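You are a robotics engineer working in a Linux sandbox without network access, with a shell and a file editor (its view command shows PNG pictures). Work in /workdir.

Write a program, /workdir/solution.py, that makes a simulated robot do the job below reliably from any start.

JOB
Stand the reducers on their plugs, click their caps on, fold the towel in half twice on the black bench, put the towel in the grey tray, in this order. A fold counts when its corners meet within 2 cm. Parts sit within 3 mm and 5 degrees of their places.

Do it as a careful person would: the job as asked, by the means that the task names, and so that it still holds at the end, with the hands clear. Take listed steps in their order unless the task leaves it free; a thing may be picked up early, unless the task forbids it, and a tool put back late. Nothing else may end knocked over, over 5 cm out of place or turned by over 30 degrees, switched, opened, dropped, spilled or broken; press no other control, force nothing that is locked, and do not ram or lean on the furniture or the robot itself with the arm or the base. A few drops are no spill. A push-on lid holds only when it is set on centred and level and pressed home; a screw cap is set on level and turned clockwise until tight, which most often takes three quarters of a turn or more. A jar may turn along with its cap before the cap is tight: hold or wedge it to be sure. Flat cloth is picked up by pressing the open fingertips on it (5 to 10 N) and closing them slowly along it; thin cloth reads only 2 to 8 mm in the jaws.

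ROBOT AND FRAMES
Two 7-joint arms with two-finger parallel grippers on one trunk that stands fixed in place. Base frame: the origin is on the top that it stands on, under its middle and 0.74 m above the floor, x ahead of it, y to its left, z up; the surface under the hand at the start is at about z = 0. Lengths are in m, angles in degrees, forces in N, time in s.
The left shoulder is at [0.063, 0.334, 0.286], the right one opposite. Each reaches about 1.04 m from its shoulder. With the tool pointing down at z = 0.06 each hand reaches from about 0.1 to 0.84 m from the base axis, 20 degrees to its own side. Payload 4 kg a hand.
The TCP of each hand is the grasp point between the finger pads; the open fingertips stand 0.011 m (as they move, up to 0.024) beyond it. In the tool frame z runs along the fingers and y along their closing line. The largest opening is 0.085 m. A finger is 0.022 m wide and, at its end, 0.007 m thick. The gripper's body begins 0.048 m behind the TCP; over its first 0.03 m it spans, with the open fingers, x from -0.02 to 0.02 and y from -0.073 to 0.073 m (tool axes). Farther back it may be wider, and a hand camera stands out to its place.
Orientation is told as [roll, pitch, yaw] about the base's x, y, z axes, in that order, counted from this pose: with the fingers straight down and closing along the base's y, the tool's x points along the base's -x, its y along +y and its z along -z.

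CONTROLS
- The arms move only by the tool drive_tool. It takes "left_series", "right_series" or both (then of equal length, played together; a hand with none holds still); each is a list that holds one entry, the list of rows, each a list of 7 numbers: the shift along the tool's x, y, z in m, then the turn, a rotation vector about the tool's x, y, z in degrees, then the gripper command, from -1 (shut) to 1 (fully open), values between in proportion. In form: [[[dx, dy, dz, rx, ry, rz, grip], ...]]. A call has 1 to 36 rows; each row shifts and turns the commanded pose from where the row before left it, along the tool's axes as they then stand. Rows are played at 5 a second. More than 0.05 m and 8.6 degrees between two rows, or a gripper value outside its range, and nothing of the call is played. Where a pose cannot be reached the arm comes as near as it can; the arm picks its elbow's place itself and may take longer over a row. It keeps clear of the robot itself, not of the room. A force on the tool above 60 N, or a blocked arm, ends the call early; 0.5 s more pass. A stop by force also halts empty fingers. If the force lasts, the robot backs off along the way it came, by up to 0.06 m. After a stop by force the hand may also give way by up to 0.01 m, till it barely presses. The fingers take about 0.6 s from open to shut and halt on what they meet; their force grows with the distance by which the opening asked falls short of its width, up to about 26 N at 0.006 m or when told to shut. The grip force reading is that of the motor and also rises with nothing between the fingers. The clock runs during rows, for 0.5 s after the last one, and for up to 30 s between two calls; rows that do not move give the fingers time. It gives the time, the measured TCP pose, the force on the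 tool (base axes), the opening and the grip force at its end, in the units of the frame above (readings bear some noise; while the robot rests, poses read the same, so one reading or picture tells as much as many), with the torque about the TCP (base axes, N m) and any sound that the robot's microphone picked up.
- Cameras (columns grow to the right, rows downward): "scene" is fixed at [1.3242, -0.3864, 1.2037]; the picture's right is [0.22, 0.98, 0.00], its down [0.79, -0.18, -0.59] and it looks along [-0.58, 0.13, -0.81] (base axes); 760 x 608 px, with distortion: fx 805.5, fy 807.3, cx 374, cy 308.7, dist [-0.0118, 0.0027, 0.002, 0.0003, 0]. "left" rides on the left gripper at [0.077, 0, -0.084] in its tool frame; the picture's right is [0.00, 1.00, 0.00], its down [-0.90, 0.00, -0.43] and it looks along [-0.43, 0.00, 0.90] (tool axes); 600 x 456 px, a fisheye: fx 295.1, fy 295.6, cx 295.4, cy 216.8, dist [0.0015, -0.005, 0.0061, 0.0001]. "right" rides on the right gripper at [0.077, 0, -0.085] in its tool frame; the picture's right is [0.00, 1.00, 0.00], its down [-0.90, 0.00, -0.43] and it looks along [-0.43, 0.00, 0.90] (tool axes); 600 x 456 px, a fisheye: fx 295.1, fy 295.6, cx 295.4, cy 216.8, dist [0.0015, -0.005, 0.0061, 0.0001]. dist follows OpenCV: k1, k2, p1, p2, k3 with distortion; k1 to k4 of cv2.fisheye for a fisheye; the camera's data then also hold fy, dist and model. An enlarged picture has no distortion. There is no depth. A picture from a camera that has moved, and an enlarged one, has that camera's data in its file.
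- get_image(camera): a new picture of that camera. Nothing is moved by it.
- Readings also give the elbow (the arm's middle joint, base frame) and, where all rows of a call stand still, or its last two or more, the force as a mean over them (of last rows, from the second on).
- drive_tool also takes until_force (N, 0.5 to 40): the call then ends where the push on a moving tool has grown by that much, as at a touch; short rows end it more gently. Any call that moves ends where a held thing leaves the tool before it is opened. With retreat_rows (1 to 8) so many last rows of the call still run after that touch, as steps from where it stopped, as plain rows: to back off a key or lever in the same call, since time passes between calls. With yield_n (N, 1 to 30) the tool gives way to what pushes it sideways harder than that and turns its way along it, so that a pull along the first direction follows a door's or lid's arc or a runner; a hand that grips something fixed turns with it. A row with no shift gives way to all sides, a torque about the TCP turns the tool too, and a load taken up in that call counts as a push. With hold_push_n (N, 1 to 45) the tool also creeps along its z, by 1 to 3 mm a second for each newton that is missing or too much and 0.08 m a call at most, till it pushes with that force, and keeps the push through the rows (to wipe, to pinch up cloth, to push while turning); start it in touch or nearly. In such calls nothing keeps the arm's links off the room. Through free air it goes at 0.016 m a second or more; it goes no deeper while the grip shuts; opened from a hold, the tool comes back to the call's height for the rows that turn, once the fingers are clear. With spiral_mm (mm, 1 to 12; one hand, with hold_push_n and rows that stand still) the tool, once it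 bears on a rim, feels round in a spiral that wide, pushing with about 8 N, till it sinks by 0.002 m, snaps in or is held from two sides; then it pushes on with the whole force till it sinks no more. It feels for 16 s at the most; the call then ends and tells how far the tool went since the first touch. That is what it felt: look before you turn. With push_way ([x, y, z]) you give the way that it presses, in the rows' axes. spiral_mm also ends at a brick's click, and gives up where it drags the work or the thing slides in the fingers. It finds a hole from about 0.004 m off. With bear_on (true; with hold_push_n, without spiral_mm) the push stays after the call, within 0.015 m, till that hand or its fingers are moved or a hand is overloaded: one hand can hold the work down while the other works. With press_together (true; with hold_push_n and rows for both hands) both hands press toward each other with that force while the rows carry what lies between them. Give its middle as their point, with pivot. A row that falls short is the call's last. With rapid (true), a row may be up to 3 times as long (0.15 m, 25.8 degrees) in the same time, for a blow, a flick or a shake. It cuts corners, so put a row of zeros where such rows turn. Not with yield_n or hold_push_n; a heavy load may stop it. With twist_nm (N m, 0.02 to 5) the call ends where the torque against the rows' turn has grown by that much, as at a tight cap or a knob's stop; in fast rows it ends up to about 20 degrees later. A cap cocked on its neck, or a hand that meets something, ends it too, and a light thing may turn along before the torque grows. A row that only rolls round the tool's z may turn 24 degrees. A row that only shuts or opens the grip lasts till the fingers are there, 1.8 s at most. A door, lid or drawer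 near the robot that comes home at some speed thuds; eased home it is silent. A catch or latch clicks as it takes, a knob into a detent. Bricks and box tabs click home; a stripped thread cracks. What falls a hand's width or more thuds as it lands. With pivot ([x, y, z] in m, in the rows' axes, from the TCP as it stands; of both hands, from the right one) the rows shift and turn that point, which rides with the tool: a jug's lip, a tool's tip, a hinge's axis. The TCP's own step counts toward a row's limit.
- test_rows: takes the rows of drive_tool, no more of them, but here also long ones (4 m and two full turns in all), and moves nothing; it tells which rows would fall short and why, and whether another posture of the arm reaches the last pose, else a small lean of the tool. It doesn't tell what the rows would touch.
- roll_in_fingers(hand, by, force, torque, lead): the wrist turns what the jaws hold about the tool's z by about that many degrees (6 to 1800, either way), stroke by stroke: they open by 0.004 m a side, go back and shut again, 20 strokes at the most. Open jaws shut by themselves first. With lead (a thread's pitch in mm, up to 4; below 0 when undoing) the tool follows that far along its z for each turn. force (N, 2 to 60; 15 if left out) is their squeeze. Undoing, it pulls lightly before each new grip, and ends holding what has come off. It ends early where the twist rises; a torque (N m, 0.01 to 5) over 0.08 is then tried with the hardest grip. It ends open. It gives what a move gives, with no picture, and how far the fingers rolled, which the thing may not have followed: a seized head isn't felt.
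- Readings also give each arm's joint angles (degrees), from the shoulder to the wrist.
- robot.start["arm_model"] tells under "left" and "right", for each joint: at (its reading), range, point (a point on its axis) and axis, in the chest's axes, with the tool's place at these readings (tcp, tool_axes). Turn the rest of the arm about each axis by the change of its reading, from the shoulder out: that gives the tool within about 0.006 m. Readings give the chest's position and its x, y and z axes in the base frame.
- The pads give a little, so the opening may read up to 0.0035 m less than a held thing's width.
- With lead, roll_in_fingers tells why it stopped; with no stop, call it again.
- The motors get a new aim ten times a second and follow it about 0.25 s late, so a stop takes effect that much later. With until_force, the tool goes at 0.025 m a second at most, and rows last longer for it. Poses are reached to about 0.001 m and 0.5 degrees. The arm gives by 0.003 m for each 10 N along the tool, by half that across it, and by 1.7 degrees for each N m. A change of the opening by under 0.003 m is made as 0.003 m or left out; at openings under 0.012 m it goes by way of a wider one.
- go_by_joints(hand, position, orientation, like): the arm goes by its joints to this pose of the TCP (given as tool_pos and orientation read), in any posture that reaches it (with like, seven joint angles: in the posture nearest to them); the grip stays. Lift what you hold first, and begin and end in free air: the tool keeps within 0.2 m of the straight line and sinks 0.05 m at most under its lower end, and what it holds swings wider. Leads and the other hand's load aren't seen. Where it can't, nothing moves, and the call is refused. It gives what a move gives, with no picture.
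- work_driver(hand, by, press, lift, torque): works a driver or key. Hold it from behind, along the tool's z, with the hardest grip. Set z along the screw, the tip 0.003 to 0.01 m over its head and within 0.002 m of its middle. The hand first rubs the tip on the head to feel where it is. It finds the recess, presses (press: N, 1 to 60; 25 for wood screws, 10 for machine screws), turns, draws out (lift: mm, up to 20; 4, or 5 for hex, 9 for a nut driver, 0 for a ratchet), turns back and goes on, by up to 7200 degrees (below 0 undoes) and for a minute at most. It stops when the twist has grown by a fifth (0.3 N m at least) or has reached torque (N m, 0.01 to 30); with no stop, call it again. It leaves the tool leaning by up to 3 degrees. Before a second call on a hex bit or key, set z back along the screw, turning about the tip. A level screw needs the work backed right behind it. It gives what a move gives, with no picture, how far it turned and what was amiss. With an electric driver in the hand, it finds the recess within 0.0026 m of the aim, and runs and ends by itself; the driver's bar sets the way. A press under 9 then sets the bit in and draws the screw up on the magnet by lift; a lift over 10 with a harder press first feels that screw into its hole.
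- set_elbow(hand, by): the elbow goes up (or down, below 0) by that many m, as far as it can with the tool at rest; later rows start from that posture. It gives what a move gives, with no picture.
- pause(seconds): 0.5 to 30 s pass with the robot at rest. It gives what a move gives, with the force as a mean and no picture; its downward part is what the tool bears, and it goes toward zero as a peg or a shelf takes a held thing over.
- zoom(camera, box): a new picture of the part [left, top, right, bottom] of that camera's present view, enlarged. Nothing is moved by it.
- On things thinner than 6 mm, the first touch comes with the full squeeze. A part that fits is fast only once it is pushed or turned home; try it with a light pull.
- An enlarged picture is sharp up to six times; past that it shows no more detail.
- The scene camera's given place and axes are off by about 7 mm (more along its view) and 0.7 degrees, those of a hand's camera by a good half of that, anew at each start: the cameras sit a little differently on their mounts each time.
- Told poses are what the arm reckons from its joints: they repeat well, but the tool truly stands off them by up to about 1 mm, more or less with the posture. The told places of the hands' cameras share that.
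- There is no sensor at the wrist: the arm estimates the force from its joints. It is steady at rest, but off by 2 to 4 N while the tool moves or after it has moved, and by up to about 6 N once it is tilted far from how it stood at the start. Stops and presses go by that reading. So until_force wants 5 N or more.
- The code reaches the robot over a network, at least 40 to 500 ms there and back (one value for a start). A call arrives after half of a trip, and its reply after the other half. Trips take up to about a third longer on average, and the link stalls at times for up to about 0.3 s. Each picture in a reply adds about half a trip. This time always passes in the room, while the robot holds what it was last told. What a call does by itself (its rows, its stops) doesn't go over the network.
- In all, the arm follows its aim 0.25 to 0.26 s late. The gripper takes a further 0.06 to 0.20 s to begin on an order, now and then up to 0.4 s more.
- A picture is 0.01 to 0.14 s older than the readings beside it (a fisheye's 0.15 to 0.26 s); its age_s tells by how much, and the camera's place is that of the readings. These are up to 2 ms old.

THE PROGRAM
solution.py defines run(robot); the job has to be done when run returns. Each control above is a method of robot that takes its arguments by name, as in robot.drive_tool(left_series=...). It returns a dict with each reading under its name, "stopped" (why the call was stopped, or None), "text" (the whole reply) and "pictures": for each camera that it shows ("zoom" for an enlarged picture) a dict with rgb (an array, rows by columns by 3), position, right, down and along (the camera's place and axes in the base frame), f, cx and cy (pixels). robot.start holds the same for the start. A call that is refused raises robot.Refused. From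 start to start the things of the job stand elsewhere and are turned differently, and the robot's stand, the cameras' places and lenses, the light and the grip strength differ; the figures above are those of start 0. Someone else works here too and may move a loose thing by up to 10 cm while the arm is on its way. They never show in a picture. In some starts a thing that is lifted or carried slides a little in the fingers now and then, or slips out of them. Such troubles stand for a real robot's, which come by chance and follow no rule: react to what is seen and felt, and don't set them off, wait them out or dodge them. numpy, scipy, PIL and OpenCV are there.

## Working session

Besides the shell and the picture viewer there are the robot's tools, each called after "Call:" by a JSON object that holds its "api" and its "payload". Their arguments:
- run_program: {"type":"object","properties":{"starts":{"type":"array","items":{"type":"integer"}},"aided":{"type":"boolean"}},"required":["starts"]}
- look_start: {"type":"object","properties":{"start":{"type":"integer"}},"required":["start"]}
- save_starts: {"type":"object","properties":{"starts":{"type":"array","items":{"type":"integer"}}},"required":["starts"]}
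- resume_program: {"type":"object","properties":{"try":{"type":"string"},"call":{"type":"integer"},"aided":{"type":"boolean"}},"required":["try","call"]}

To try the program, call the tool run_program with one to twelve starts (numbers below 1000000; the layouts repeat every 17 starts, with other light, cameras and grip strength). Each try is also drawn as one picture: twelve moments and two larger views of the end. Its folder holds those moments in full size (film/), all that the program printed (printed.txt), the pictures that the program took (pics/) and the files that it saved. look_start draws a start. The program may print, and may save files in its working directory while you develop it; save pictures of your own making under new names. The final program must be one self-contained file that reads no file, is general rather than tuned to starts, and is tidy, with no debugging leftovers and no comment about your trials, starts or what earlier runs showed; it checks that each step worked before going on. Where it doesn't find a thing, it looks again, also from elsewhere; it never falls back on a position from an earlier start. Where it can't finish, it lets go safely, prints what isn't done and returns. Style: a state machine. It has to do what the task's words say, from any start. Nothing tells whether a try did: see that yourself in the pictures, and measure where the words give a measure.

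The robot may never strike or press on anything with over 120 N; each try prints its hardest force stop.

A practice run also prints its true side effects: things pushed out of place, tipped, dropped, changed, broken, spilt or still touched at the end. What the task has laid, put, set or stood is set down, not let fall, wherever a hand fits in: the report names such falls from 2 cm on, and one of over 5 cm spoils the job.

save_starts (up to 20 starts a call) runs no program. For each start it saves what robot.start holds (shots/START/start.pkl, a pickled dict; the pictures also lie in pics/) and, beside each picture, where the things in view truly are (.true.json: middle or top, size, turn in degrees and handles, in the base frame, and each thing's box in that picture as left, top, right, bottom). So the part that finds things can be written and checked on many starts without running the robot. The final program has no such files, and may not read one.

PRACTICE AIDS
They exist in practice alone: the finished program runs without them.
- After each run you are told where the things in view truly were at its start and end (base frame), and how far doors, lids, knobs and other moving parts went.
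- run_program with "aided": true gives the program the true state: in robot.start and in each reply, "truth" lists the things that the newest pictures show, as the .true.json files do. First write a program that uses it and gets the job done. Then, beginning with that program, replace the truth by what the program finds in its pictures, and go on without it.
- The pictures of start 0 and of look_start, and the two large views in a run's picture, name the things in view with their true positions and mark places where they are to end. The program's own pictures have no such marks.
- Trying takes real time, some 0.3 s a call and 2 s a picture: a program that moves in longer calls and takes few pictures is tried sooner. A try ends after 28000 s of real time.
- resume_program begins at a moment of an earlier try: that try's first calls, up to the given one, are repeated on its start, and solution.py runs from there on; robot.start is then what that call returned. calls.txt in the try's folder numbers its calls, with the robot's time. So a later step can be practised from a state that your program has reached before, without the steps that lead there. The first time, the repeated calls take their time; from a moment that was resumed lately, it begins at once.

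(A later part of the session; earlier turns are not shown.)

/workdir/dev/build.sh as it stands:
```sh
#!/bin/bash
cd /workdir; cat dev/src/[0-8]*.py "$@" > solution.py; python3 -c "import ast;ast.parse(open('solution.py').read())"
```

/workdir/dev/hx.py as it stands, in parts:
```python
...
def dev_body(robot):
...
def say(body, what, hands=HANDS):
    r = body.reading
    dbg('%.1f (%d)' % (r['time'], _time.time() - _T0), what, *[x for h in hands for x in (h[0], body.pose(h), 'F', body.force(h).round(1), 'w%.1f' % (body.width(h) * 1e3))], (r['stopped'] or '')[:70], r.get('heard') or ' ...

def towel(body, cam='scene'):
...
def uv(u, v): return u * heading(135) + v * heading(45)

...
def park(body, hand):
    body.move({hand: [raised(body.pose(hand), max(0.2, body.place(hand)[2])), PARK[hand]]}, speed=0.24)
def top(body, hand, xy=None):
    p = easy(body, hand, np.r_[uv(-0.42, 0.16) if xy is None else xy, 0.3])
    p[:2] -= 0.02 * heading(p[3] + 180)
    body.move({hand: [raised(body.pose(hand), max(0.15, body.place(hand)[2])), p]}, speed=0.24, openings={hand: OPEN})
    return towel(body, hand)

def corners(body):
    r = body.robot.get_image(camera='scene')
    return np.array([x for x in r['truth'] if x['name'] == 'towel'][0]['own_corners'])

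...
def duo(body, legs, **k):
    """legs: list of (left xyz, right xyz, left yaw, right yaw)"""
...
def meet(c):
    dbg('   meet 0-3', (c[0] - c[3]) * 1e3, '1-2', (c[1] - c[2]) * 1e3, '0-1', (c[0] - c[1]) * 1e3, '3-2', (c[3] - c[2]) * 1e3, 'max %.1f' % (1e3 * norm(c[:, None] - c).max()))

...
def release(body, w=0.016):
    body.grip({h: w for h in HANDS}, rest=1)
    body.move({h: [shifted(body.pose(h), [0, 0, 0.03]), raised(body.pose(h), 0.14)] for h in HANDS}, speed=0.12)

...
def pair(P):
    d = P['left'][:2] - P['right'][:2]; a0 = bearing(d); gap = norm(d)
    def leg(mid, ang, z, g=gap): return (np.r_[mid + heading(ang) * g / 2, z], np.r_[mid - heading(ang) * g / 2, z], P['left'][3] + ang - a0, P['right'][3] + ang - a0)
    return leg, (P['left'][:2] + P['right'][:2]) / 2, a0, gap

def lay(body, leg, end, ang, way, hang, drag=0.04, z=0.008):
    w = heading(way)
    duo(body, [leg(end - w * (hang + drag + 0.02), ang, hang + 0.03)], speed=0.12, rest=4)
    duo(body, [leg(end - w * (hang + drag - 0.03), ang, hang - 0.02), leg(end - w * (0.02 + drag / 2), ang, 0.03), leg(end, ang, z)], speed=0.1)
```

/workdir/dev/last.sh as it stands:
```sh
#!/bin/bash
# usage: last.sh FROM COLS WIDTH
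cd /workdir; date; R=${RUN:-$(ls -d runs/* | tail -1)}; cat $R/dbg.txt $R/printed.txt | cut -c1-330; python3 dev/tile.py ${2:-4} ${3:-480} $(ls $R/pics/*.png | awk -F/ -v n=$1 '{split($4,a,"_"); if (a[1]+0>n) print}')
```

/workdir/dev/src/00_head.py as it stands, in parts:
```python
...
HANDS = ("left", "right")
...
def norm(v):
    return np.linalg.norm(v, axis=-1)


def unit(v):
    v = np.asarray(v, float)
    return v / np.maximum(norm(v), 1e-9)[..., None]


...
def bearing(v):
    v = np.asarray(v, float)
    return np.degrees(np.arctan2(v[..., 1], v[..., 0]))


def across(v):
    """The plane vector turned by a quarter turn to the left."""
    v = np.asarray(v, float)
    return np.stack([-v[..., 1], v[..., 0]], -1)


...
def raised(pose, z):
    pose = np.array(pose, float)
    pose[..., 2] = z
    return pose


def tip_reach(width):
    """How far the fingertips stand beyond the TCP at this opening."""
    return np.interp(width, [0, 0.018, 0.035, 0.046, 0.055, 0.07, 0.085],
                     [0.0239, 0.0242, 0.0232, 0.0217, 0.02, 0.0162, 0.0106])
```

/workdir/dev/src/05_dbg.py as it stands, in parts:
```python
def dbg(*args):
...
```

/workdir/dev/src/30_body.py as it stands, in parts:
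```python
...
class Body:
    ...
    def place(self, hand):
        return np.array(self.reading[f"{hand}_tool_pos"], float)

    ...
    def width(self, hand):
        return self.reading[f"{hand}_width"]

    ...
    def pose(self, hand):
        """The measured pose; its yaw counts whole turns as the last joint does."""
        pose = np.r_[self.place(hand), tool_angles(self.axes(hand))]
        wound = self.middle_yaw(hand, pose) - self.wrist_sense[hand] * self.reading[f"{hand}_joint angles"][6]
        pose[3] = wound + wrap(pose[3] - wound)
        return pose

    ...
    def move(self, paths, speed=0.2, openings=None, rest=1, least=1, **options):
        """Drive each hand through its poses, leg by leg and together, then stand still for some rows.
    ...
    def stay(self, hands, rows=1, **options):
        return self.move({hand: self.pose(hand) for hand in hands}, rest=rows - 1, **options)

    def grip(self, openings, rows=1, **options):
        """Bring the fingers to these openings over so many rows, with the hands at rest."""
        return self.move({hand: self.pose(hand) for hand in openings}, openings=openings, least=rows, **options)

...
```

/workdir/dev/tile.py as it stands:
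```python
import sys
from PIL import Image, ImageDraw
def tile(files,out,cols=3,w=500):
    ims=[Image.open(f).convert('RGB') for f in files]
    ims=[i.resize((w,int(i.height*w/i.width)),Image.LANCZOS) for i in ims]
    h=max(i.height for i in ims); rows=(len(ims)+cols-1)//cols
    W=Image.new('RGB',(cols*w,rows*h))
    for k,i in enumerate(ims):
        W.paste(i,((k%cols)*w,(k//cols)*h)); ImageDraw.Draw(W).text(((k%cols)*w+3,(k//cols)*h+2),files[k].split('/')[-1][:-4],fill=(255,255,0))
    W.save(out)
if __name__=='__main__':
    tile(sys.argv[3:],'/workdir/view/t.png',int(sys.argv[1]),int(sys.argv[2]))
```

View /workdir/view/t.png

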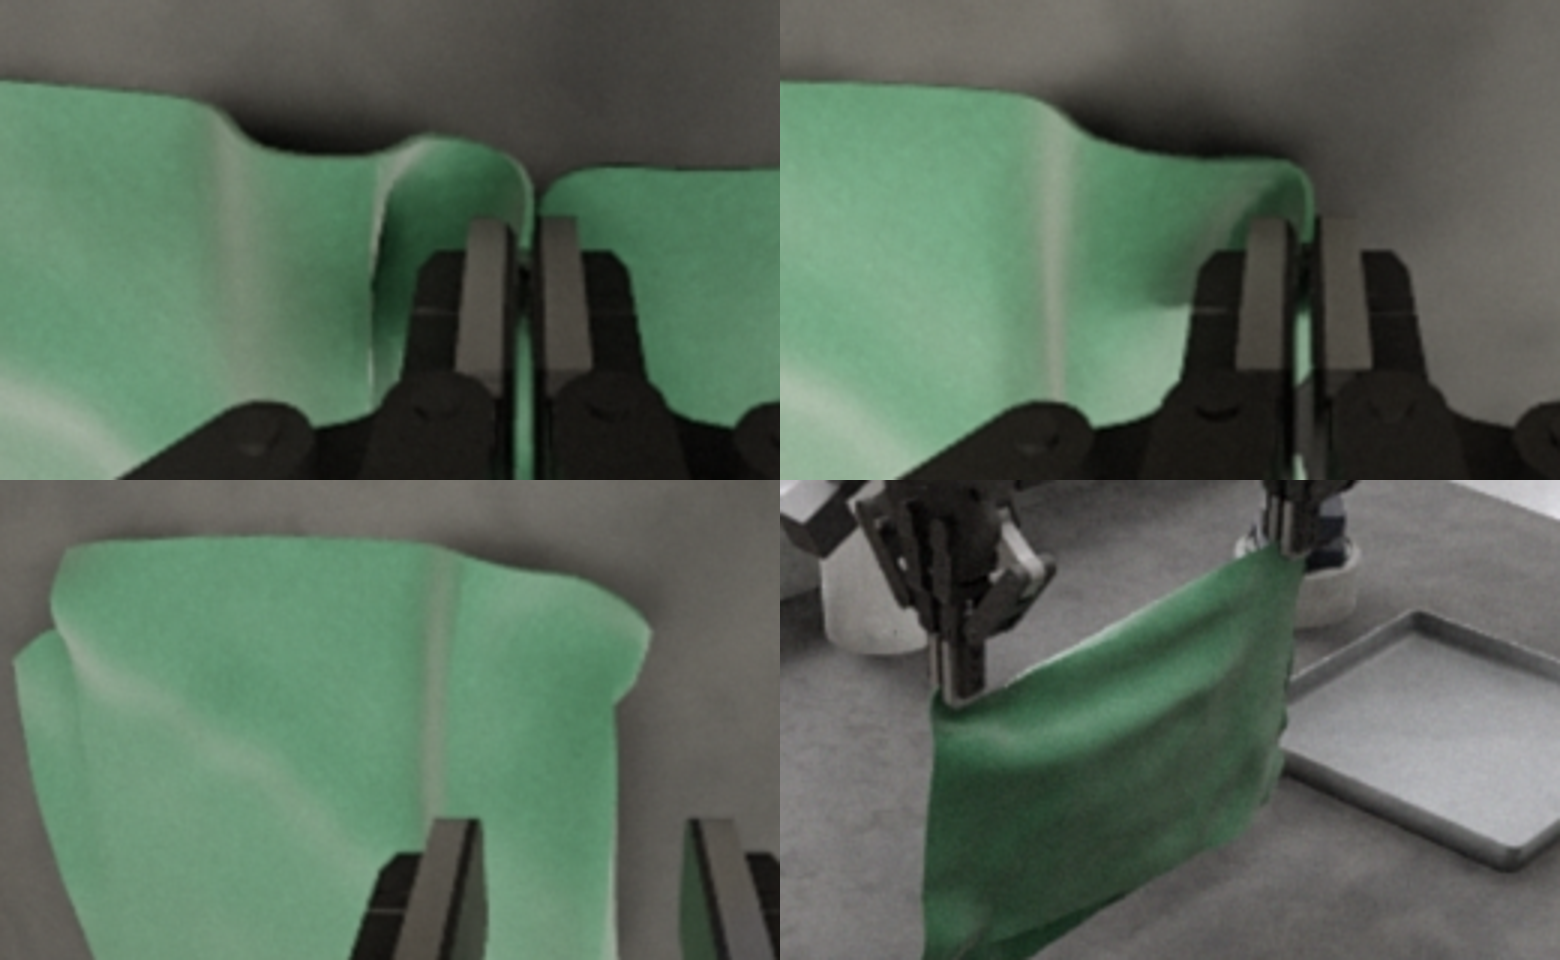

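```bash
cd /workdir/dev; cat > e12.py <<'E'

def run(robot):
    body = dev_body(robot)
    over = 0.2
    for k, (opening, force, rows, inset, off) in enumerate([(0.04, 5, 12, 0.014, 0), (0.026, 6, 8, 0.014, 0.01), (0.026, 6, 8, 0.03, -0.01), (0.04, 6, 12, 0.03, 0.0), (0.055, 6, 16, 0.014, 0.02), (0.04, 8, 5, 0.022, -0.02)]):
        c0 = corners(body)
        side = unit(c0[1, :2] - c0[0, :2] + c0[2, :2] - c0[3, :2]); a = bearing(side); ax = across(side)
        W = {'left': ((c0[1, :2] + c0[2, :2]) / 2 - inset * side + off * ax, a), 'right': ((c0[0, :2] + c0[3, :2]) / 2 + inset * side + off * ax, a)}
        P = {h: np.r_[w[0], tip_reach(opening) + 0.001, w[1], 0, 0] for h, w in W.items()}
        body.move({h: [raised(body.pose(h), over), raised(P[h], over), raised(P[h], 0.04)] for h in P}, openings={h: opening for h in P}, rest=1)
        over = 0.045
        body.move(P, speed=0.06, rest=1)
        body.stay(list(P), 5, hold_push_n=force); f = [body.force(h)[2] for h in HANDS]; z = [body.place(h)[2] * 1e3 for h in HANDS]
        body.grip({h: 0.0 for h in P}, rows=rows, hold_push_n=force)
        c = corners(body); d = (c - c0)[:, :2] @ ax * 1e3
        dbg(opening, force, rows, inset, 'F', f, 'z', z, 'w', [body.width(h) * 1e3 for h in HANDS], 'L', d[1], d[2], 'R', d[0], d[3], 'sides', norm(c0 - np.roll(c0, -1, 0))[[1, 3]], 't', body.reading['time'])
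        body.robot.get_image(camera='left'); body.robot.get_image(camera='right')
        body.move({h: raised(body.pose(h), 0.0255) for h in P}, speed=0.05)
        body.grip({h: opening + 0.006 for h in P}, rows=6, hold_push_n=3)
        body.move({h: raised(body.pose(h), 0.045) for h in P})
    towel(body); towel(body, 'left'); towel(body, 'right')
E
./build.sh dev/hx.py dev/e12.py
```

```text
(no output)
```

Call:
{"api": "resume_program", "payload": {"try": "018_start1", "call": 390, "aided": true}}

```text
start 1: the program ran to its end; ended at 732 s after 69 calls; force stops 0; side effects: none; picture: runs/023_start1/film.png
truly, at the start (base frame, m): large reducer middle [0.919, -0.383, 0.023], turned 167.0 degrees; large reducer middle [0.763, -0.408, 0.023], turned -86.0 degrees; large reducer middle [0.711, -0.279, 0.023], turned 152.0 degrees; small reducer middle [0.845, -0.304, 0.02], turned -171.0 degrees; small reducer middle [0.821, -0.53, 0.02], turned 50.0 degrees; small reducer middle [0.766, -0.215, 0.02], turned -1.0 degrees; red dust cap middle [0.618, -0.243, 0.006], turned 142.0 degrees; red dust cap middle [0.638, -0.123, 0.006], turned -48.0 degrees; red dust cap middle [0.502, -0.314, 0.006], turned -46.0 degrees; yellow dust cap middle [0.463, -0.251, 0.006], turned -55.0 degrees; yellow dust cap middle [0.492, -0.057, 0.006], turned 88.0 degrees; yellow dust cap middle [0.571, -0.158, 0.006], turned 57.0 degrees; towel middle [0.381, -0.154, 0.027], its own corners [[0.456, -0.217, 0.001], [0.369, -0.261, 0.001], [0.374, -0.218, 0.033], [0.412, -0.032, 0.001]], 22% lying open; black bench top [0.376, -0.26, 0.0], turned 135.0 degrees; towel tray top [0.229, 0.1, 0.004], turned 139.0 degrees; fittings leaflet middle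 [0.471, -0.613, 0.133], turned 149.0 degrees
truly, at the end (base frame, m): large reducer middle [0.682, -0.521, 0.035], turned 127.0 degrees; large reducer middle [0.629, -0.467, 0.035], turned -85.0 degrees; large reducer middle [0.576, -0.414, 0.035], turned 139.0 degrees; small reducer middle [0.68, -0.416, 0.032], turned -173.0 degrees; small reducer middle [0.733, -0.469, 0.032], turned 76.0 degrees; small reducer middle [0.626, -0.363, 0.032], turned 2.0 degrees; red dust cap middle [0.629, -0.467, 0.054], turned 147.0 degrees; red dust cap middle [0.682, -0.521, 0.054], turned -58.0 degrees; red dust cap middle [0.576, -0.414, 0.054], turned -14.0 degrees; yellow dust cap middle [0.626, -0.363, 0.049], turned -54.0 degrees; yellow dust cap middle [0.733, -0.469, 0.049], turned 90.0 degrees; yellow dust cap middle [0.68, -0.417, 0.05], turned 70.0 degrees; towel middle [0.466, -0.148, 0.003], its own corners [[0.681, -0.143, 0.001], [0.498, 0.075, 0.001], [0.245, -0.154, 0.004], [0.451, -0.359, 0.001]], 84% lying open; black bench top [0.376, -0.26, 0.0], turned 135.0 degrees; towel tray top [0.229, 0.1, 0.004], turned 139.0 degrees; grey tray middle [0.229, 0.1, 0.013], turned 139.0 degrees
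```

```bash
cd /workdir/dev; cat > crop.py <<'E'
import sys,glob
from PIL import Image, ImageDraw
R=sorted(glob.glob('/workdir/runs/*'))[-1]
fs=[f for f in sorted(glob.glob(R+'/pics/*.png')) if int(f.split('/')[-1].split('_')[0])>int(sys.argv[1]) and 'scene' not in f]
cols=int(sys.argv[2]); box=tuple(map(int,sys.argv[3].split(','))) if len(sys.argv)>3 else (100,170,500,330)
w,h=box[2]-box[0],box[3]-box[1]
W=Image.new('RGB',(cols*w,(len(fs)+cols-1)//cols*h))
for k,f in enumerate(fs):
    W.paste(Image.open(f).crop(box),(k%cols*w,k//cols*h)); ImageDraw.Draw(W).text((k%cols*w+3,k//cols*h+2),f.split('/')[-1][:-4],fill=(255,255,0))
W.save('/workdir/view/t.png')
E
cat $(ls -d ../runs/* | tail -1)/{dbg,printed}.txt | uniq; python3 crop.py 446 4
```

```text
0.040 5 12 0.014 F [4.7 5.7] z [24.0 23.7] w [2.5 2.0] L 14.8 -15.6 R 55.1 -14.9 sides [0.385 0.383] t 623.9
0.026 6 8 0.014 F [7.1 6.1] z [25.4 25.7] w [0.000 0.000] L 0.000 1.9 R -1.4 -7.2 sides [0.362 0.314] t 637.3
0.026 6 8 0.030 F [5.8 6.6] z [25.1 25.3] w [0.000 0.000] L 0.000 -4.8 R 0.000 -0.659 sides [0.373 0.317] t 654.5
0.040 6 12 0.030 F [6.5 5.8] z [23.5 24.0] w [2.5 2.5] L 7.4 -12.7 R -1.2 -10.6 sides [0.374 0.318] t 683.0
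0.055 6 16 0.014 F [5.7 5.1] z [21.3 21.8] w [3.2 2.5] L 20.2 -17.0 R -2.7 -20.7 sides [0.361 0.323] t 713.6
0.040 8 5 0.022 F [8.5 6.8] z [24.0 25.2] w [2.5 0.000] L 14.3 5.7 R 7.1 0.000 sides [0.330 0.312] t 726.8
  towel [[0.681 -0.143 0.001] [0.498 0.075 0.001] [0.245 -0.154 0.004] [0.451 -0.359 0.001]] sides [0.285 0.341 0.291 0.316] diag [0.436 0.437] {'centre': [0.466, -0.148, 0.003], 'top_z': 0.017, 'lies_open': 0.84}
```

View /workdir/view/t.png

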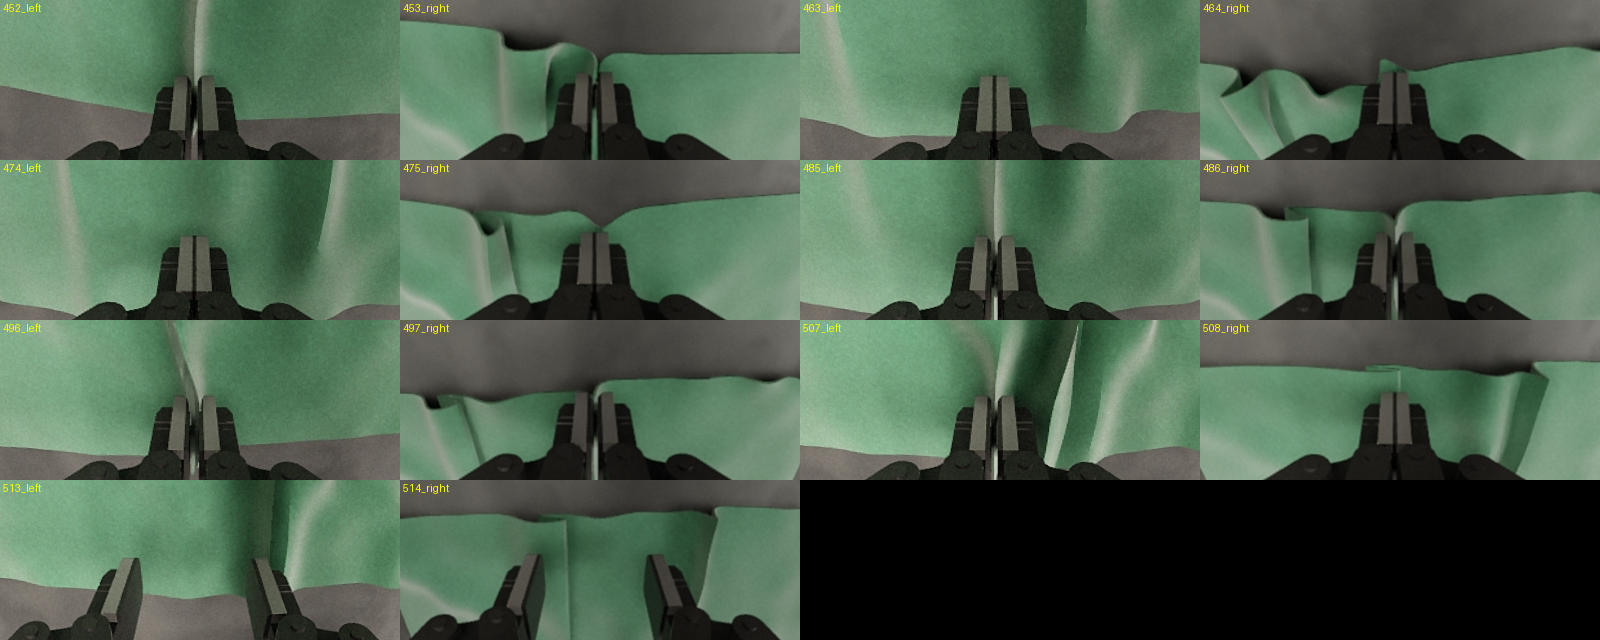

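```bash
cd /workdir; ls runs/018_start1/pics | tail -24 | tr '\n' ' '; python3 - <<'E'
from PIL import Image, ImageOps
def c(f,box,s=2): 
    i=Image.open(f).convert('RGB').crop(box); i=i.resize((int(i.width*s),int(i.height*s)),Image.BICUBIC); return i.point(lambda v:max(0,min(255,int((v-50)*1.9))))
ims=[c('runs/021_start1/pics/451_right.png',(0,190,400,400)),c('runs/021_start1/pics/463_right.png',(0,20,420,330),1.5),c('runs/018_start1/pics/444_right.png',(100,0,500,260)),c('runs/021_start1/pics/466_right.png',(100,0,500,260))]
W=Image.new('RGB',(1600,1000))
for k,i in enumerate(ims): W.paste(i,(k%2*800,k//2*480))
W.save('view/t.png')
E
```

```text
416_right.json 416_right.png 417_scene.json 417_scene.png 422_scene.json 422_scene.png 426_scene.json 426_scene.png 427_left.json 427_left.png 428_right.json 428_right.png 432_scene.json 432_scene.png 434_scene.json 434_scene.png 435_left.json 435_left.png 436_right.json 436_right.png 441_right.json 441_right.png Traceback (most recent call last):
  File "<stdin>", line 4, in <module>
  File "<stdin>", line 3, in c
    fp = builtins.open(filename, "rb")
FileNotFoundError: [Errno 2] No such file or directory: 'runs/018_start1/pics/444_right.png'
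```

View /workdir/view/t.png

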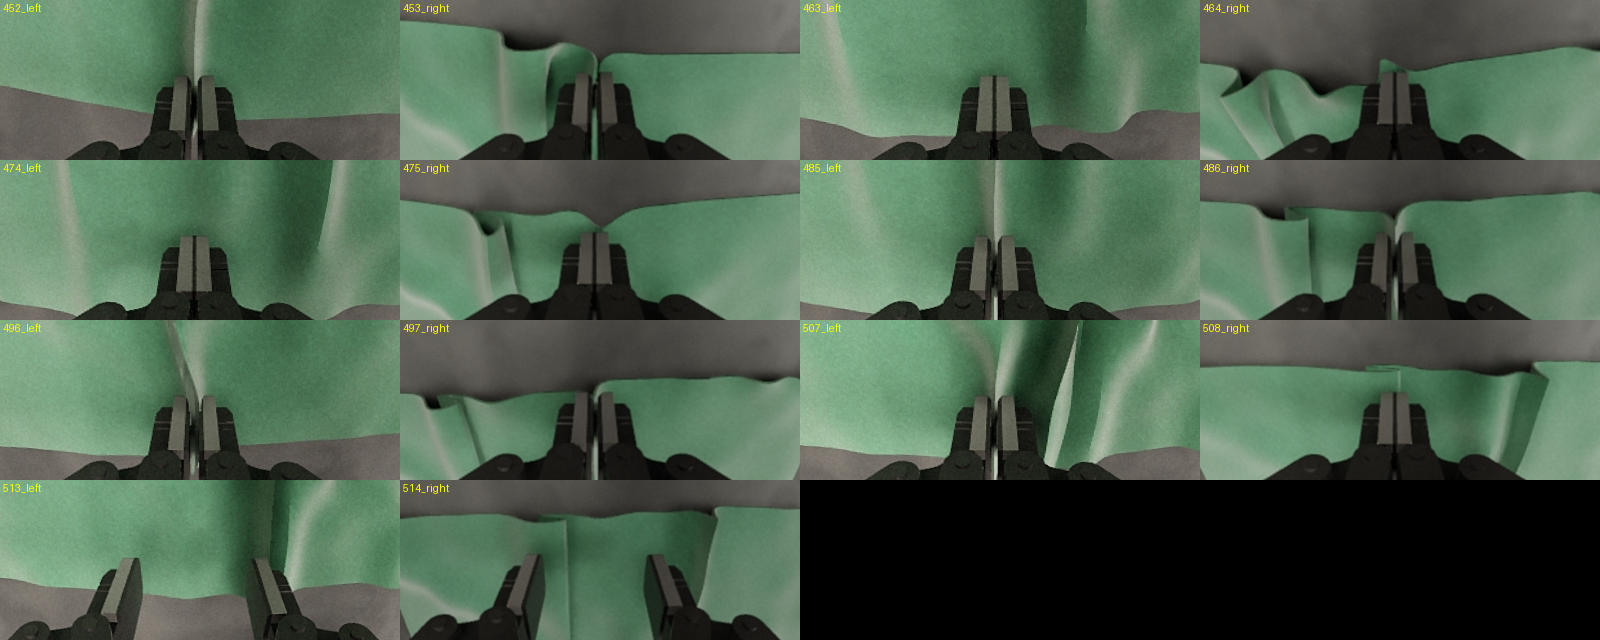

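```bash
cd /workdir; python3 - <<'E'
from PIL import Image, ImageOps
def c(f,box,s=2): 
    i=Image.open(f).convert('RGB').crop(box); i=i.resize((int(i.width*s),int(i.height*s)),Image.BICUBIC); return i.point(lambda v:max(0,min(255,int((v-50)*1.9))))
ims=[c('runs/021_start1/pics/451_right.png',(0,190,400,400),1.6),c('runs/021_start1/pics/463_right.png',(0,20,420,300),1.3),c('runs/018_start1/pics/441_right.png',(100,40,500,300),1.6),c('runs/021_start1/pics/466_right.png',(100,0,500,260),1.6)]
W=Image.new('RGB',(1280,790))
for k,i in enumerate(ims): W.paste(i,(k%2*640,k//2*370))
W.save('view/t.png')
E
```

```text
(no output)
```

View /workdir/view/t.png

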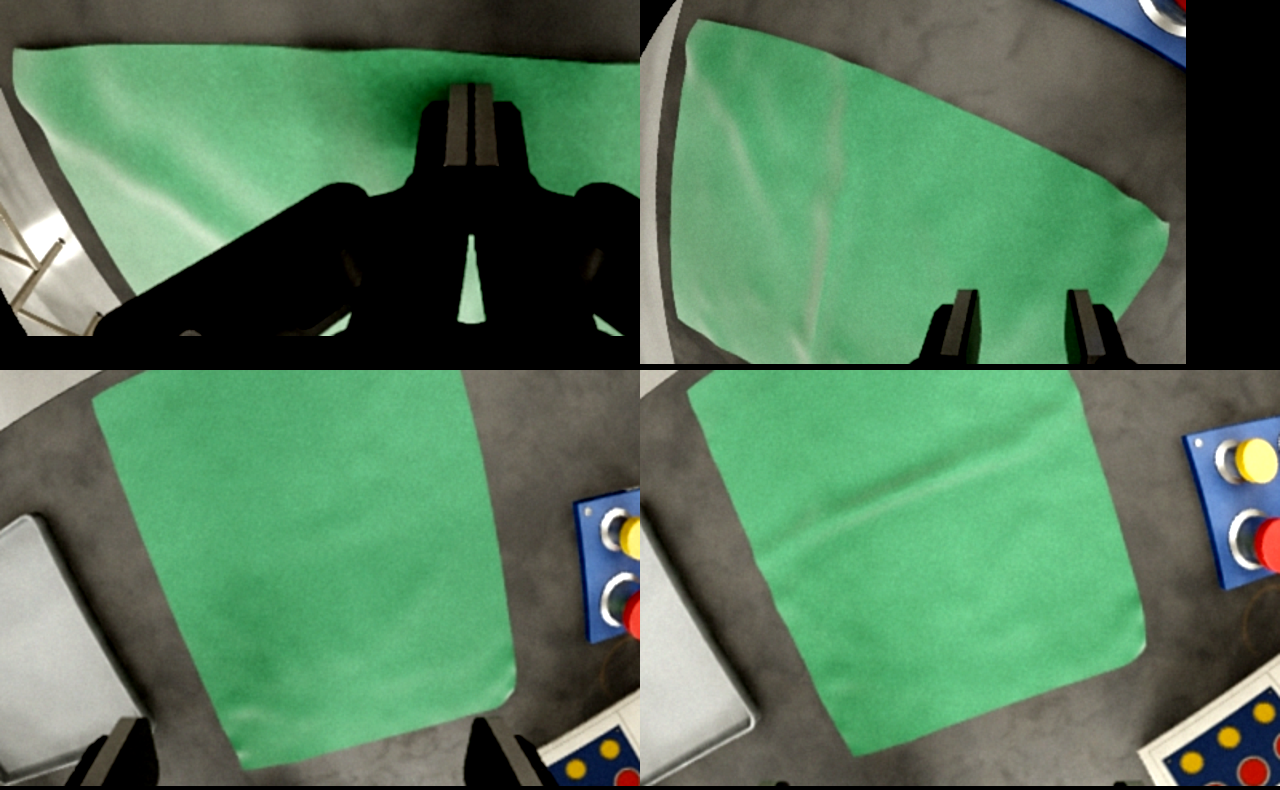

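```bash
cd /workdir/dev; cat > e13.py <<'E'

def run(robot):
    body = dev_body(robot)
    opening, force, inset = 0.04, 6, 0.014
    c0 = corners(body)
    side = unit(c0[1, :2] - c0[0, :2] + c0[2, :2] - c0[3, :2]); a = bearing(side); ax = across(side)
    W = {'left': ((c0[1, :2] + c0[2, :2]) / 2 - inset * side, a + 180), 'right': ((c0[0, :2] + c0[3, :2]) / 2 + inset * side, a)}
    W['left'] = (W['left'][0], a - 180 if 0 else a)
    P = {h: np.r_[w[0], tip_reach(opening) + 0.001, w[1], 0, 0] for h, w in W.items()}
    body.move({h: [raised(body.pose(h), 0.2), raised(P[h], 0.2), raised(P[h], 0.04)] for h in P}, openings={h: opening for h in P}, rest=1)
    body.move(P, speed=0.06, rest=1)
    body.stay(list(P), 5, hold_push_n=force)
    for w in (0.04, 0.034, 0.028, 0.022, 0.016, 0.012, 0.0):
        body.grip({h: w for h in P}, rows=1, hold_push_n=force)
        c = corners(body); d = (c - c0)[:, :2] @ ax * 1e3
        dbg(w, 'F', [body.force(h)[2] for h in HANDS], 'z', [body.place(h)[2] * 1e3 for h in HANDS], 'w', [body.width(h) * 1e3 for h in HANDS], 'L', d[1], d[2], 'R', d[0], d[3], 't', body.reading['time'])
        body.robot.get_image(camera='right')
    for z in (0.035, 0.06, 0.12, 0.25):
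        body.move({h: raised(P[h], z) for h in P}, speed=0.1, rest=3)
        towel(body, 'right')
    body.robot.zoom(camera='scene', box=[280, 130, 480, 330])
E
./build.sh dev/hx.py dev/e13.py
```

```text
(no output)
```

Call:
{"api": "resume_program", "payload": {"try": "018_start1", "call": 390, "aided": true}}

```text
start 1: the program ran to its end; ended at 644 s after 34 calls; force stops 0; side effects: glass cloth is still touched; picture: runs/024_start1/film.png
truly, at the start (base frame, m): large reducer middle [0.919, -0.383, 0.023], turned 167.0 degrees; large reducer middle [0.763, -0.408, 0.023], turned -86.0 degrees; large reducer middle [0.711, -0.279, 0.023], turned 152.0 degrees; small reducer middle [0.845, -0.304, 0.02], turned -171.0 degrees; small reducer middle [0.821, -0.53, 0.02], turned 50.0 degrees; small reducer middle [0.766, -0.215, 0.02], turned -1.0 degrees; red dust cap middle [0.618, -0.243, 0.006], turned 142.0 degrees; red dust cap middle [0.638, -0.123, 0.006], turned -48.0 degrees; red dust cap middle [0.502, -0.314, 0.006], turned -46.0 degrees; yellow dust cap middle [0.463, -0.251, 0.006], turned -55.0 degrees; yellow dust cap middle [0.492, -0.057, 0.006], turned 88.0 degrees; yellow dust cap middle [0.571, -0.158, 0.006], turned 57.0 degrees; towel middle [0.381, -0.154, 0.027], its own corners [[0.456, -0.217, 0.001], [0.369, -0.261, 0.001], [0.374, -0.218, 0.033], [0.412, -0.032, 0.001]], 22% lying open; black bench top [0.376, -0.26, 0.0], turned 135.0 degrees; towel tray top [0.229, 0.1, 0.004], turned 139.0 degrees; fittings leaflet middle [0.471, -0.613, 0.133], turned 149.0 degrees
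truly, at the end (base frame, m): large reducer middle [0.682, -0.521, 0.035], turned 127.0 degrees; large reducer middle [0.629, -0.467, 0.035], turned -85.0 degrees; large reducer middle [0.576, -0.414, 0.035], turned 139.0 degrees; small reducer middle [0.68, -0.416, 0.032], turned -173.0 degrees; small reducer middle [0.733, -0.469, 0.032], turned 76.0 degrees; small reducer middle [0.626, -0.363, 0.032], turned 2.0 degrees; red dust cap middle [0.629, -0.467, 0.054], turned 147.0 degrees; red dust cap middle [0.682, -0.521, 0.054], turned -58.0 degrees; red dust cap middle [0.576, -0.414, 0.054], turned -14.0 degrees; yellow dust cap middle [0.626, -0.363, 0.049], turned -54.0 degrees; yellow dust cap middle [0.733, -0.469, 0.049], turned 90.0 degrees; yellow dust cap middle [0.68, -0.417, 0.05], turned 70.0 degrees; towel middle [0.471, -0.138, 0.136], its own corners [[0.578, -0.256, 0.064], [0.373, -0.053, 0.045], [0.343, -0.04, 0.052], [0.559, -0.225, 0.038]], 8% lying open; black bench top [0.376, -0.26, 0.0], turned 135.0 degrees; towel tray top [0.229, 0.1, 0.004], turned 139.0 degrees; grey tray middle [0.229, 0.1, 0.013], turned 139.0 degrees
```

```bash
cd /workdir/dev; cat $(ls -d ../runs/* | tail -1)/{dbg,printed}.txt | uniq; python3 crop.py 446 4 100,140,500,400
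```

```text
0.040 F [5.8 5.1] z [24.0 23.7] w [40.8 40.5] L 0.000 0.000 R 0.000 0.000 t 621.1
0.034 F [6.4 6.8] z [25.1 25.0] w [30.0 32.5] L 5.7 -1.4 R 2.8 -2.1 t 623.0
0.028 F [6.2 5.0] z [25.3 25.3] w [27.2 24.8] L 7.1 -2.1 R 6.4 -5.0 t 624.5
0.022 F [5.3 6.2] z [25.8 25.5] w [21.5 20.5] L 11.3 -5.0 R 9.2 -6.4 t 626.4
0.016 F [6.1 5.3] z [26.0 25.7] w [12.0 13.5] L 14.8 -7.8 R 14.1 -9.9 t 627.9
0.012 F [6.1 5.6] z [26.0 25.7] w [12.0 10.7] L 14.8 -7.8 R 14.8 -10.6 t 629.3
0.000 F [5.5 5.0] z [25.8 25.5] w [2.5 2.5] L 15.5 -14.9 R 70.7 -14.9 t 635.4
  towel [[0.678 -0.176 0.001] [0.516 0.069 0.001] [0.238 -0.152 0.005] [0.440 -0.361 0.001]] sides [0.294 0.355 0.291 0.301] diag [0.441 0.437] {'centre': [0.466, -0.15, 0.004], 'top_z': 0.031, 'lies_open': 0.86}
  towel [[0.679 -0.174 0.001] [0.510 0.066 0.001] [0.241 -0.144 0.005] [0.437 -0.359 0.001]] sides [0.294 0.341 0.291 0.305] diag [0.439 0.431] {'centre': [0.466, -0.15, 0.008], 'top_z': 0.05, 'lies_open': 0.84}
  towel [[0.663 -0.169 0.001] [0.465 0.044 0.001] [0.269 -0.110 0.005] [0.461 -0.326 0.001]] sides [0.291 0.249 0.289 0.256] diag [0.398 0.370] {'centre': [0.467, -0.142, 0.031], 'top_z': 0.11, 'lies_open': 0.65}
  towel [[0.579 -0.255 0.064] [0.378 -0.048 0.045] [0.347 -0.034 0.051] [0.562 -0.223 0.039]] sides [0.289 0.035 0.287 0.044] diag [0.321 0.254] {'centre': [0.472, -0.137, 0.136], 'top_z': 0.239, 'lies_open': 0.08}
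```

View /workdir/view/t.png

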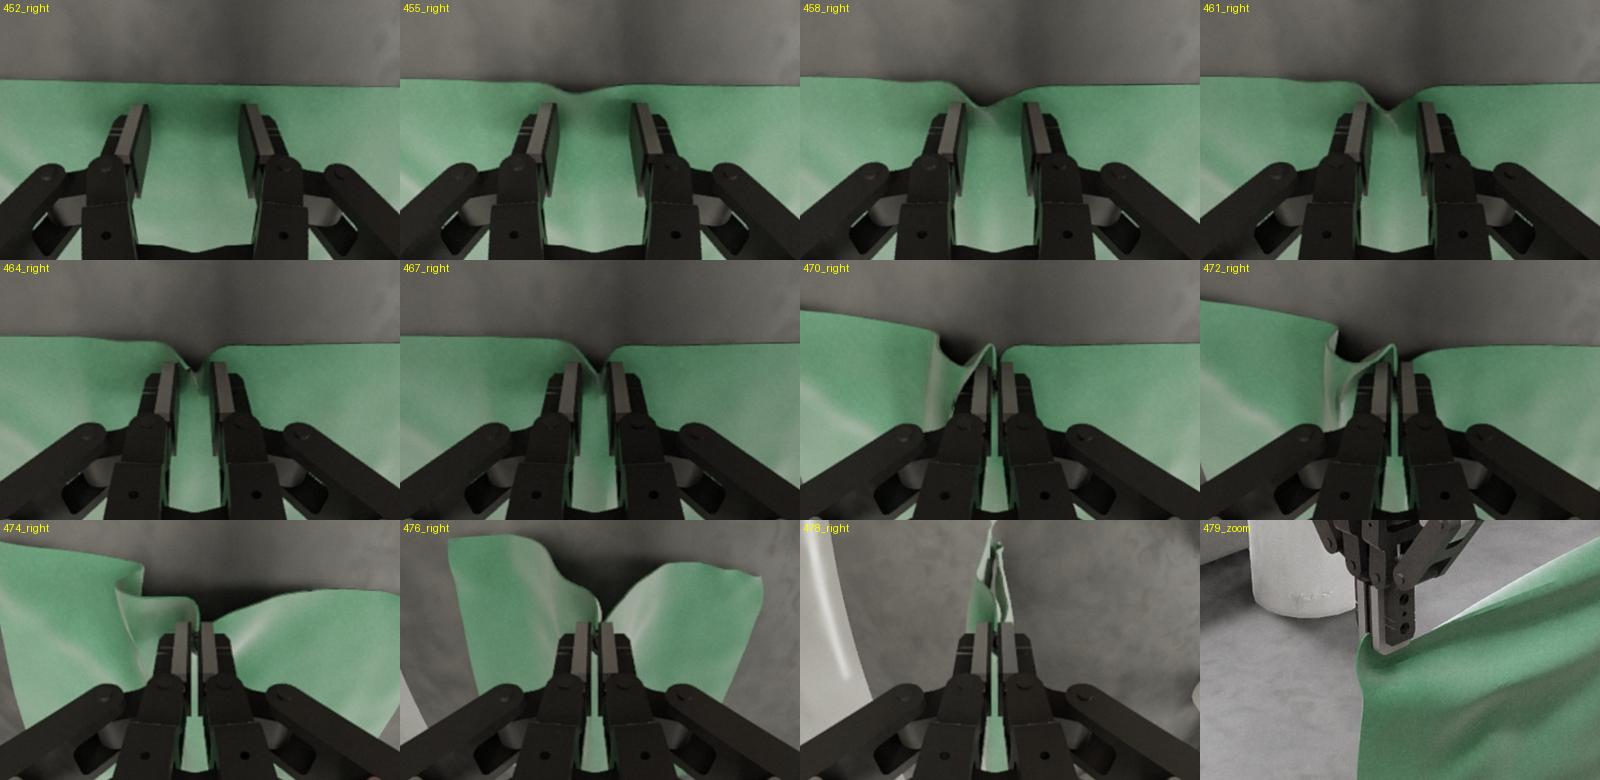

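```bash
cd /workdir/dev; cat >> hx.py <<'E'

def pinch4(body, W, opening=0.044, force=6, over=0.12, rows=5, part=0.013, rise=0.0275):
    """W: hand -> (xy, yaw)"""
    c0 = corners(body)
    P = {h: np.r_[w[0], tip_reach(opening) + 0.001, w[1], 0, 0] for h, w in W.items()}
    body.move({h: [raised(body.pose(h), max(over, body.place(h)[2])), raised(P[h], over), raised(P[h], 0.04)] for h in P}, openings={h: opening for h in P}, rest=1)
    body.move(P, speed=0.06, rest=1)
    body.stay(list(P), 5, hold_push_n=force)
    body.grip({h: part for h in P}, rows=rows, hold_push_n=force)
    say(body, 'part', list(P)); dbg('   moved', (corners(body) - c0) * 1e3)
    body.move({h: raised(body.pose(h), rise) for h in P}, rest=1)
    say(body, 'risen', list(P))
    body.grip({h: 0.0 for h in P}, rest=3)
    say(body, 'shut', list(P)); dbg('   moved', (corners(body) - c0) * 1e3)
    return {h: body.pose(h) for h in P}
E
cat > e11.py <<'E'

def run(robot):
    body = dev_body(robot)
    c0 = corners(body)
    side = unit(c0[1, :2] - c0[0, :2] + c0[2, :2] - c0[3, :2]); a = bearing(side)
    P = pinch4(body, {'left': ((c0[1, :2] + c0[2, :2]) / 2 - 0.014 * side, a), 'right': ((c0[0, :2] + c0[3, :2]) / 2 + 0.014 * side, a)}, over=0.2)
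    towel(body, 'left'); c = towel(body, 'right')
    if min(body.width(h) for h in HANDS) < 0.0006: return
    leg, mid, a0, gap = pair(P)
    duo(body, [leg(mid, a0, 0.22)], speed=0.12, rest=3); meet(towel(body))
    ang = 160
    lay(body, leg, uv(-0.44, 0.1), ang, ang + 90, 0.18)
    meet(towel(body)); towel(body, 'left'); towel(body, 'right')
    release(body, 0.03)
    meet(towel(body)); towel(body, 'left'); towel(body, 'right')
    park(body, 'left'); top(body, 'right', uv(-0.43, 0.17))
E
./build.sh dev/hx.py dev/e11.py
```

```text
(no output)
```

Call:
{"api": "resume_program", "payload": {"try": "018_start1", "call": 390, "aided": true}}

```text
start 1: the program ran to its end; ended at 651 s after 27 calls; force stops 0; side effects: none; picture: runs/025_start1/film.png
truly, at the start (base frame, m): large reducer middle [0.919, -0.383, 0.023], turned 167.0 degrees; large reducer middle [0.763, -0.408, 0.023], turned -86.0 degrees; large reducer middle [0.711, -0.279, 0.023], turned 152.0 degrees; small reducer middle [0.845, -0.304, 0.02], turned -171.0 degrees; small reducer middle [0.821, -0.53, 0.02], turned 50.0 degrees; small reducer middle [0.766, -0.215, 0.02], turned -1.0 degrees; red dust cap middle [0.618, -0.243, 0.006], turned 142.0 degrees; red dust cap middle [0.638, -0.123, 0.006], turned -48.0 degrees; red dust cap middle [0.502, -0.314, 0.006], turned -46.0 degrees; yellow dust cap middle [0.463, -0.251, 0.006], turned -55.0 degrees; yellow dust cap middle [0.492, -0.057, 0.006], turned 88.0 degrees; yellow dust cap middle [0.571, -0.158, 0.006], turned 57.0 degrees; towel middle [0.381, -0.154, 0.027], its own corners [[0.456, -0.217, 0.001], [0.369, -0.261, 0.001], [0.374, -0.218, 0.033], [0.412, -0.032, 0.001]], 22% lying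 open; black bench top [0.376, -0.26, 0.0], turned 135.0 degrees; towel tray top [0.229, 0.1, 0.004], turned 139.0 degrees; fittings leaflet middle [0.471, -0.613, 0.133], turned 149.0 degrees
truly, at the end (base frame, m): large reducer middle [0.682, -0.521, 0.035], turned 127.0 degrees; large reducer middle [0.629, -0.467, 0.035], turned -85.0 degrees; large reducer middle [0.576, -0.414, 0.035], turned 139.0 degrees; small reducer middle [0.68, -0.416, 0.032], turned -173.0 degrees; small reducer middle [0.733, -0.469, 0.032], turned 76.0 degrees; small reducer middle [0.626, -0.363, 0.032], turned 2.0 degrees; red dust cap middle [0.629, -0.467, 0.054], turned 147.0 degrees; red dust cap middle [0.682, -0.521, 0.054], turned -58.0 degrees; red dust cap middle [0.576, -0.414, 0.054], turned -14.0 degrees; yellow dust cap middle [0.626, -0.363, 0.049], turned -54.0 degrees; yellow dust cap middle [0.733, -0.469, 0.049], turned 90.0 degrees; yellow dust cap middle [0.68, -0.417, 0.05], turned 70.0 degrees; towel middle [0.413, -0.16, 0.003], its own corners [[0.583, -0.121, 0.009], [0.308, -0.021, 0.001], [0.299, -0.029, 0.001], [0.57, -0.129, 0.01]], 52% lying open; black bench top [0.376, -0.26, 0.0], turned 135.0 degrees; towel tray top [0.229, 0.1, 0.004], turned 139.0 degrees; grey tray middle [0.229, 0.1, 0.013], turned 139.0 degrees
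```

```bash
cd /workdir/dev; ./last.sh 446 4 400 | uniq
```

```text
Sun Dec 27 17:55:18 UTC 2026
622.6 (11) part l [0.380 -0.046 0.026 134.7 0.600 -0.100] F [-0.300 -1.3 5.9] w10.5 r [0.564 -0.230 0.026 134.9 0.400 0.400] F [-0.500 1.5 5.8] w11.2  
   moved [[-8.0 -14.0 0.000] [-10.0 -12.0 0.000] [12.0 7.0 0.000] [15.0 8.0 0.000]]
623.8 (14) risen l [0.380 -0.046 0.026 134.7 0.400 -0.100] F [0.300 -1.3 2.4] w10.5 r [0.563 -0.230 0.026 134.9 0.300 0.300] F [0.000 1.3 3.5] w10.7  
629.9 (23) shut l [0.379 -0.047 0.026 134.8 0.500 0.100] F [0.300 -2.2 2.4] w2.7 r [0.563 -0.230 0.026 134.9 0.100 -0.000] F [-0.300 0.500 3.6] w2.7  
   moved [[-9.0 -11.0 0.000] [-11.0 -13.0 0.000] [14.0 10.0 0.000] [18.0 10.0 0.000]]
  towel [[0.703 -0.120 0.001] [0.496 0.086 0.001] [0.244 -0.159 0.005] [0.452 -0.362 0.001]] sides [0.292 0.351 0.291 0.349] diag [0.461 0.450] {'centre': [0.473, -0.142, 0.003], 'top_z': 0.017, 'lies_open': 0.89}
633.5 (32) duo l [0.380 -0.047 0.242 134.8 -0.100 0.100] F [-2.3 -1.5 -0.900] w2.7 r [0.562 -0.230 0.242 135.0 0.100 0.100] F [0.000 1.4 0.300] w2.7  
  towel [[0.579 -0.238 0.036] [0.369 -0.045 0.039] [0.353 -0.051 0.042] [0.576 -0.231 0.045]] sides [0.285 0.017 0.287 0.012] diag [0.293 0.278] {'centre': [0.473, -0.14, 0.129], 'top_z': 0.233, 'lies_open': 0.09}
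   meet 0-3 [3.0 -7.0 -9.0] 1-2 [16.0 6.0 -3.0] 0-1 [210.0 -193.0 -3.0] 3-2 [223.0 -180.0 3.0] max 293.4
636.6 (38) duo l [0.342 0.030 0.234 159.6 -0.200 -0.100] F [-0.800 -1.0 -1.2] w2.7 r [0.586 -0.060 0.234 159.5 -0.000 -0.100] F [-1.7 1.7 1.5] w2.7  
640.8 (48) duo l [0.260 -0.196 0.032 159.6 -0.300 -0.100] F [-0.600 -0.300 1.6] w3.2 r [0.503 -0.285 0.032 160.0 0.000 -0.200] F [-0.800 1.6 3.2] w2.7  
  towel [[0.583 -0.121 0.009] [0.308 -0.021 0.001] [0.299 -0.029 0.001] [0.570 -0.129 0.010]] sides [0.293 0.012 0.289 0.015] diag [0.299 0.284] {'centre': [0.413, -0.16, 0.003], 'top_z': 0.023, 'lies_open': 0.5}
   meet 0-3 [13.0 8.0 -1.0] 1-2 [9.0 8.0 0.000] 0-1 [275.0 -100.0 8.0] 3-2 [271.0 -100.0 9.0] max 298.6
  towel [[0.583 -0.121 0.009] [0.308 -0.021 0.001] [0.299 -0.029 0.001] [0.570 -0.129 0.010]] sides [0.293 0.012 0.289 0.015] diag [0.299 0.284] {'centre': [0.413, -0.16, 0.003], 'top_z': 0.023, 'lies_open': 0.5}
  towel [[0.583 -0.121 0.009] [0.308 -0.021 0.001] [0.299 -0.029 0.001] [0.570 -0.129 0.010]] sides [0.293 0.012 0.289 0.015] diag [0.299 0.284] {'centre': [0.413, -0.16, 0.003], 'top_z': 0.018, 'lies_open': 0.52}
   meet 0-3 [13.0 8.0 -1.0] 1-2 [9.0 8.0 0.000] 0-1 [275.0 -100.0 8.0] 3-2 [271.0 -100.0 9.0] max 298.6
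  towel [[0.583 -0.121 0.009] [0.308 -0.021 0.001] [0.299 -0.029 0.001] [0.570 -0.129 0.010]] sides [0.293 0.012 0.289 0.015] diag [0.299 0.284] {'centre': [0.413, -0.16, 0.003], 'top_z': 0.018, 'lies_open': 0.52}
```

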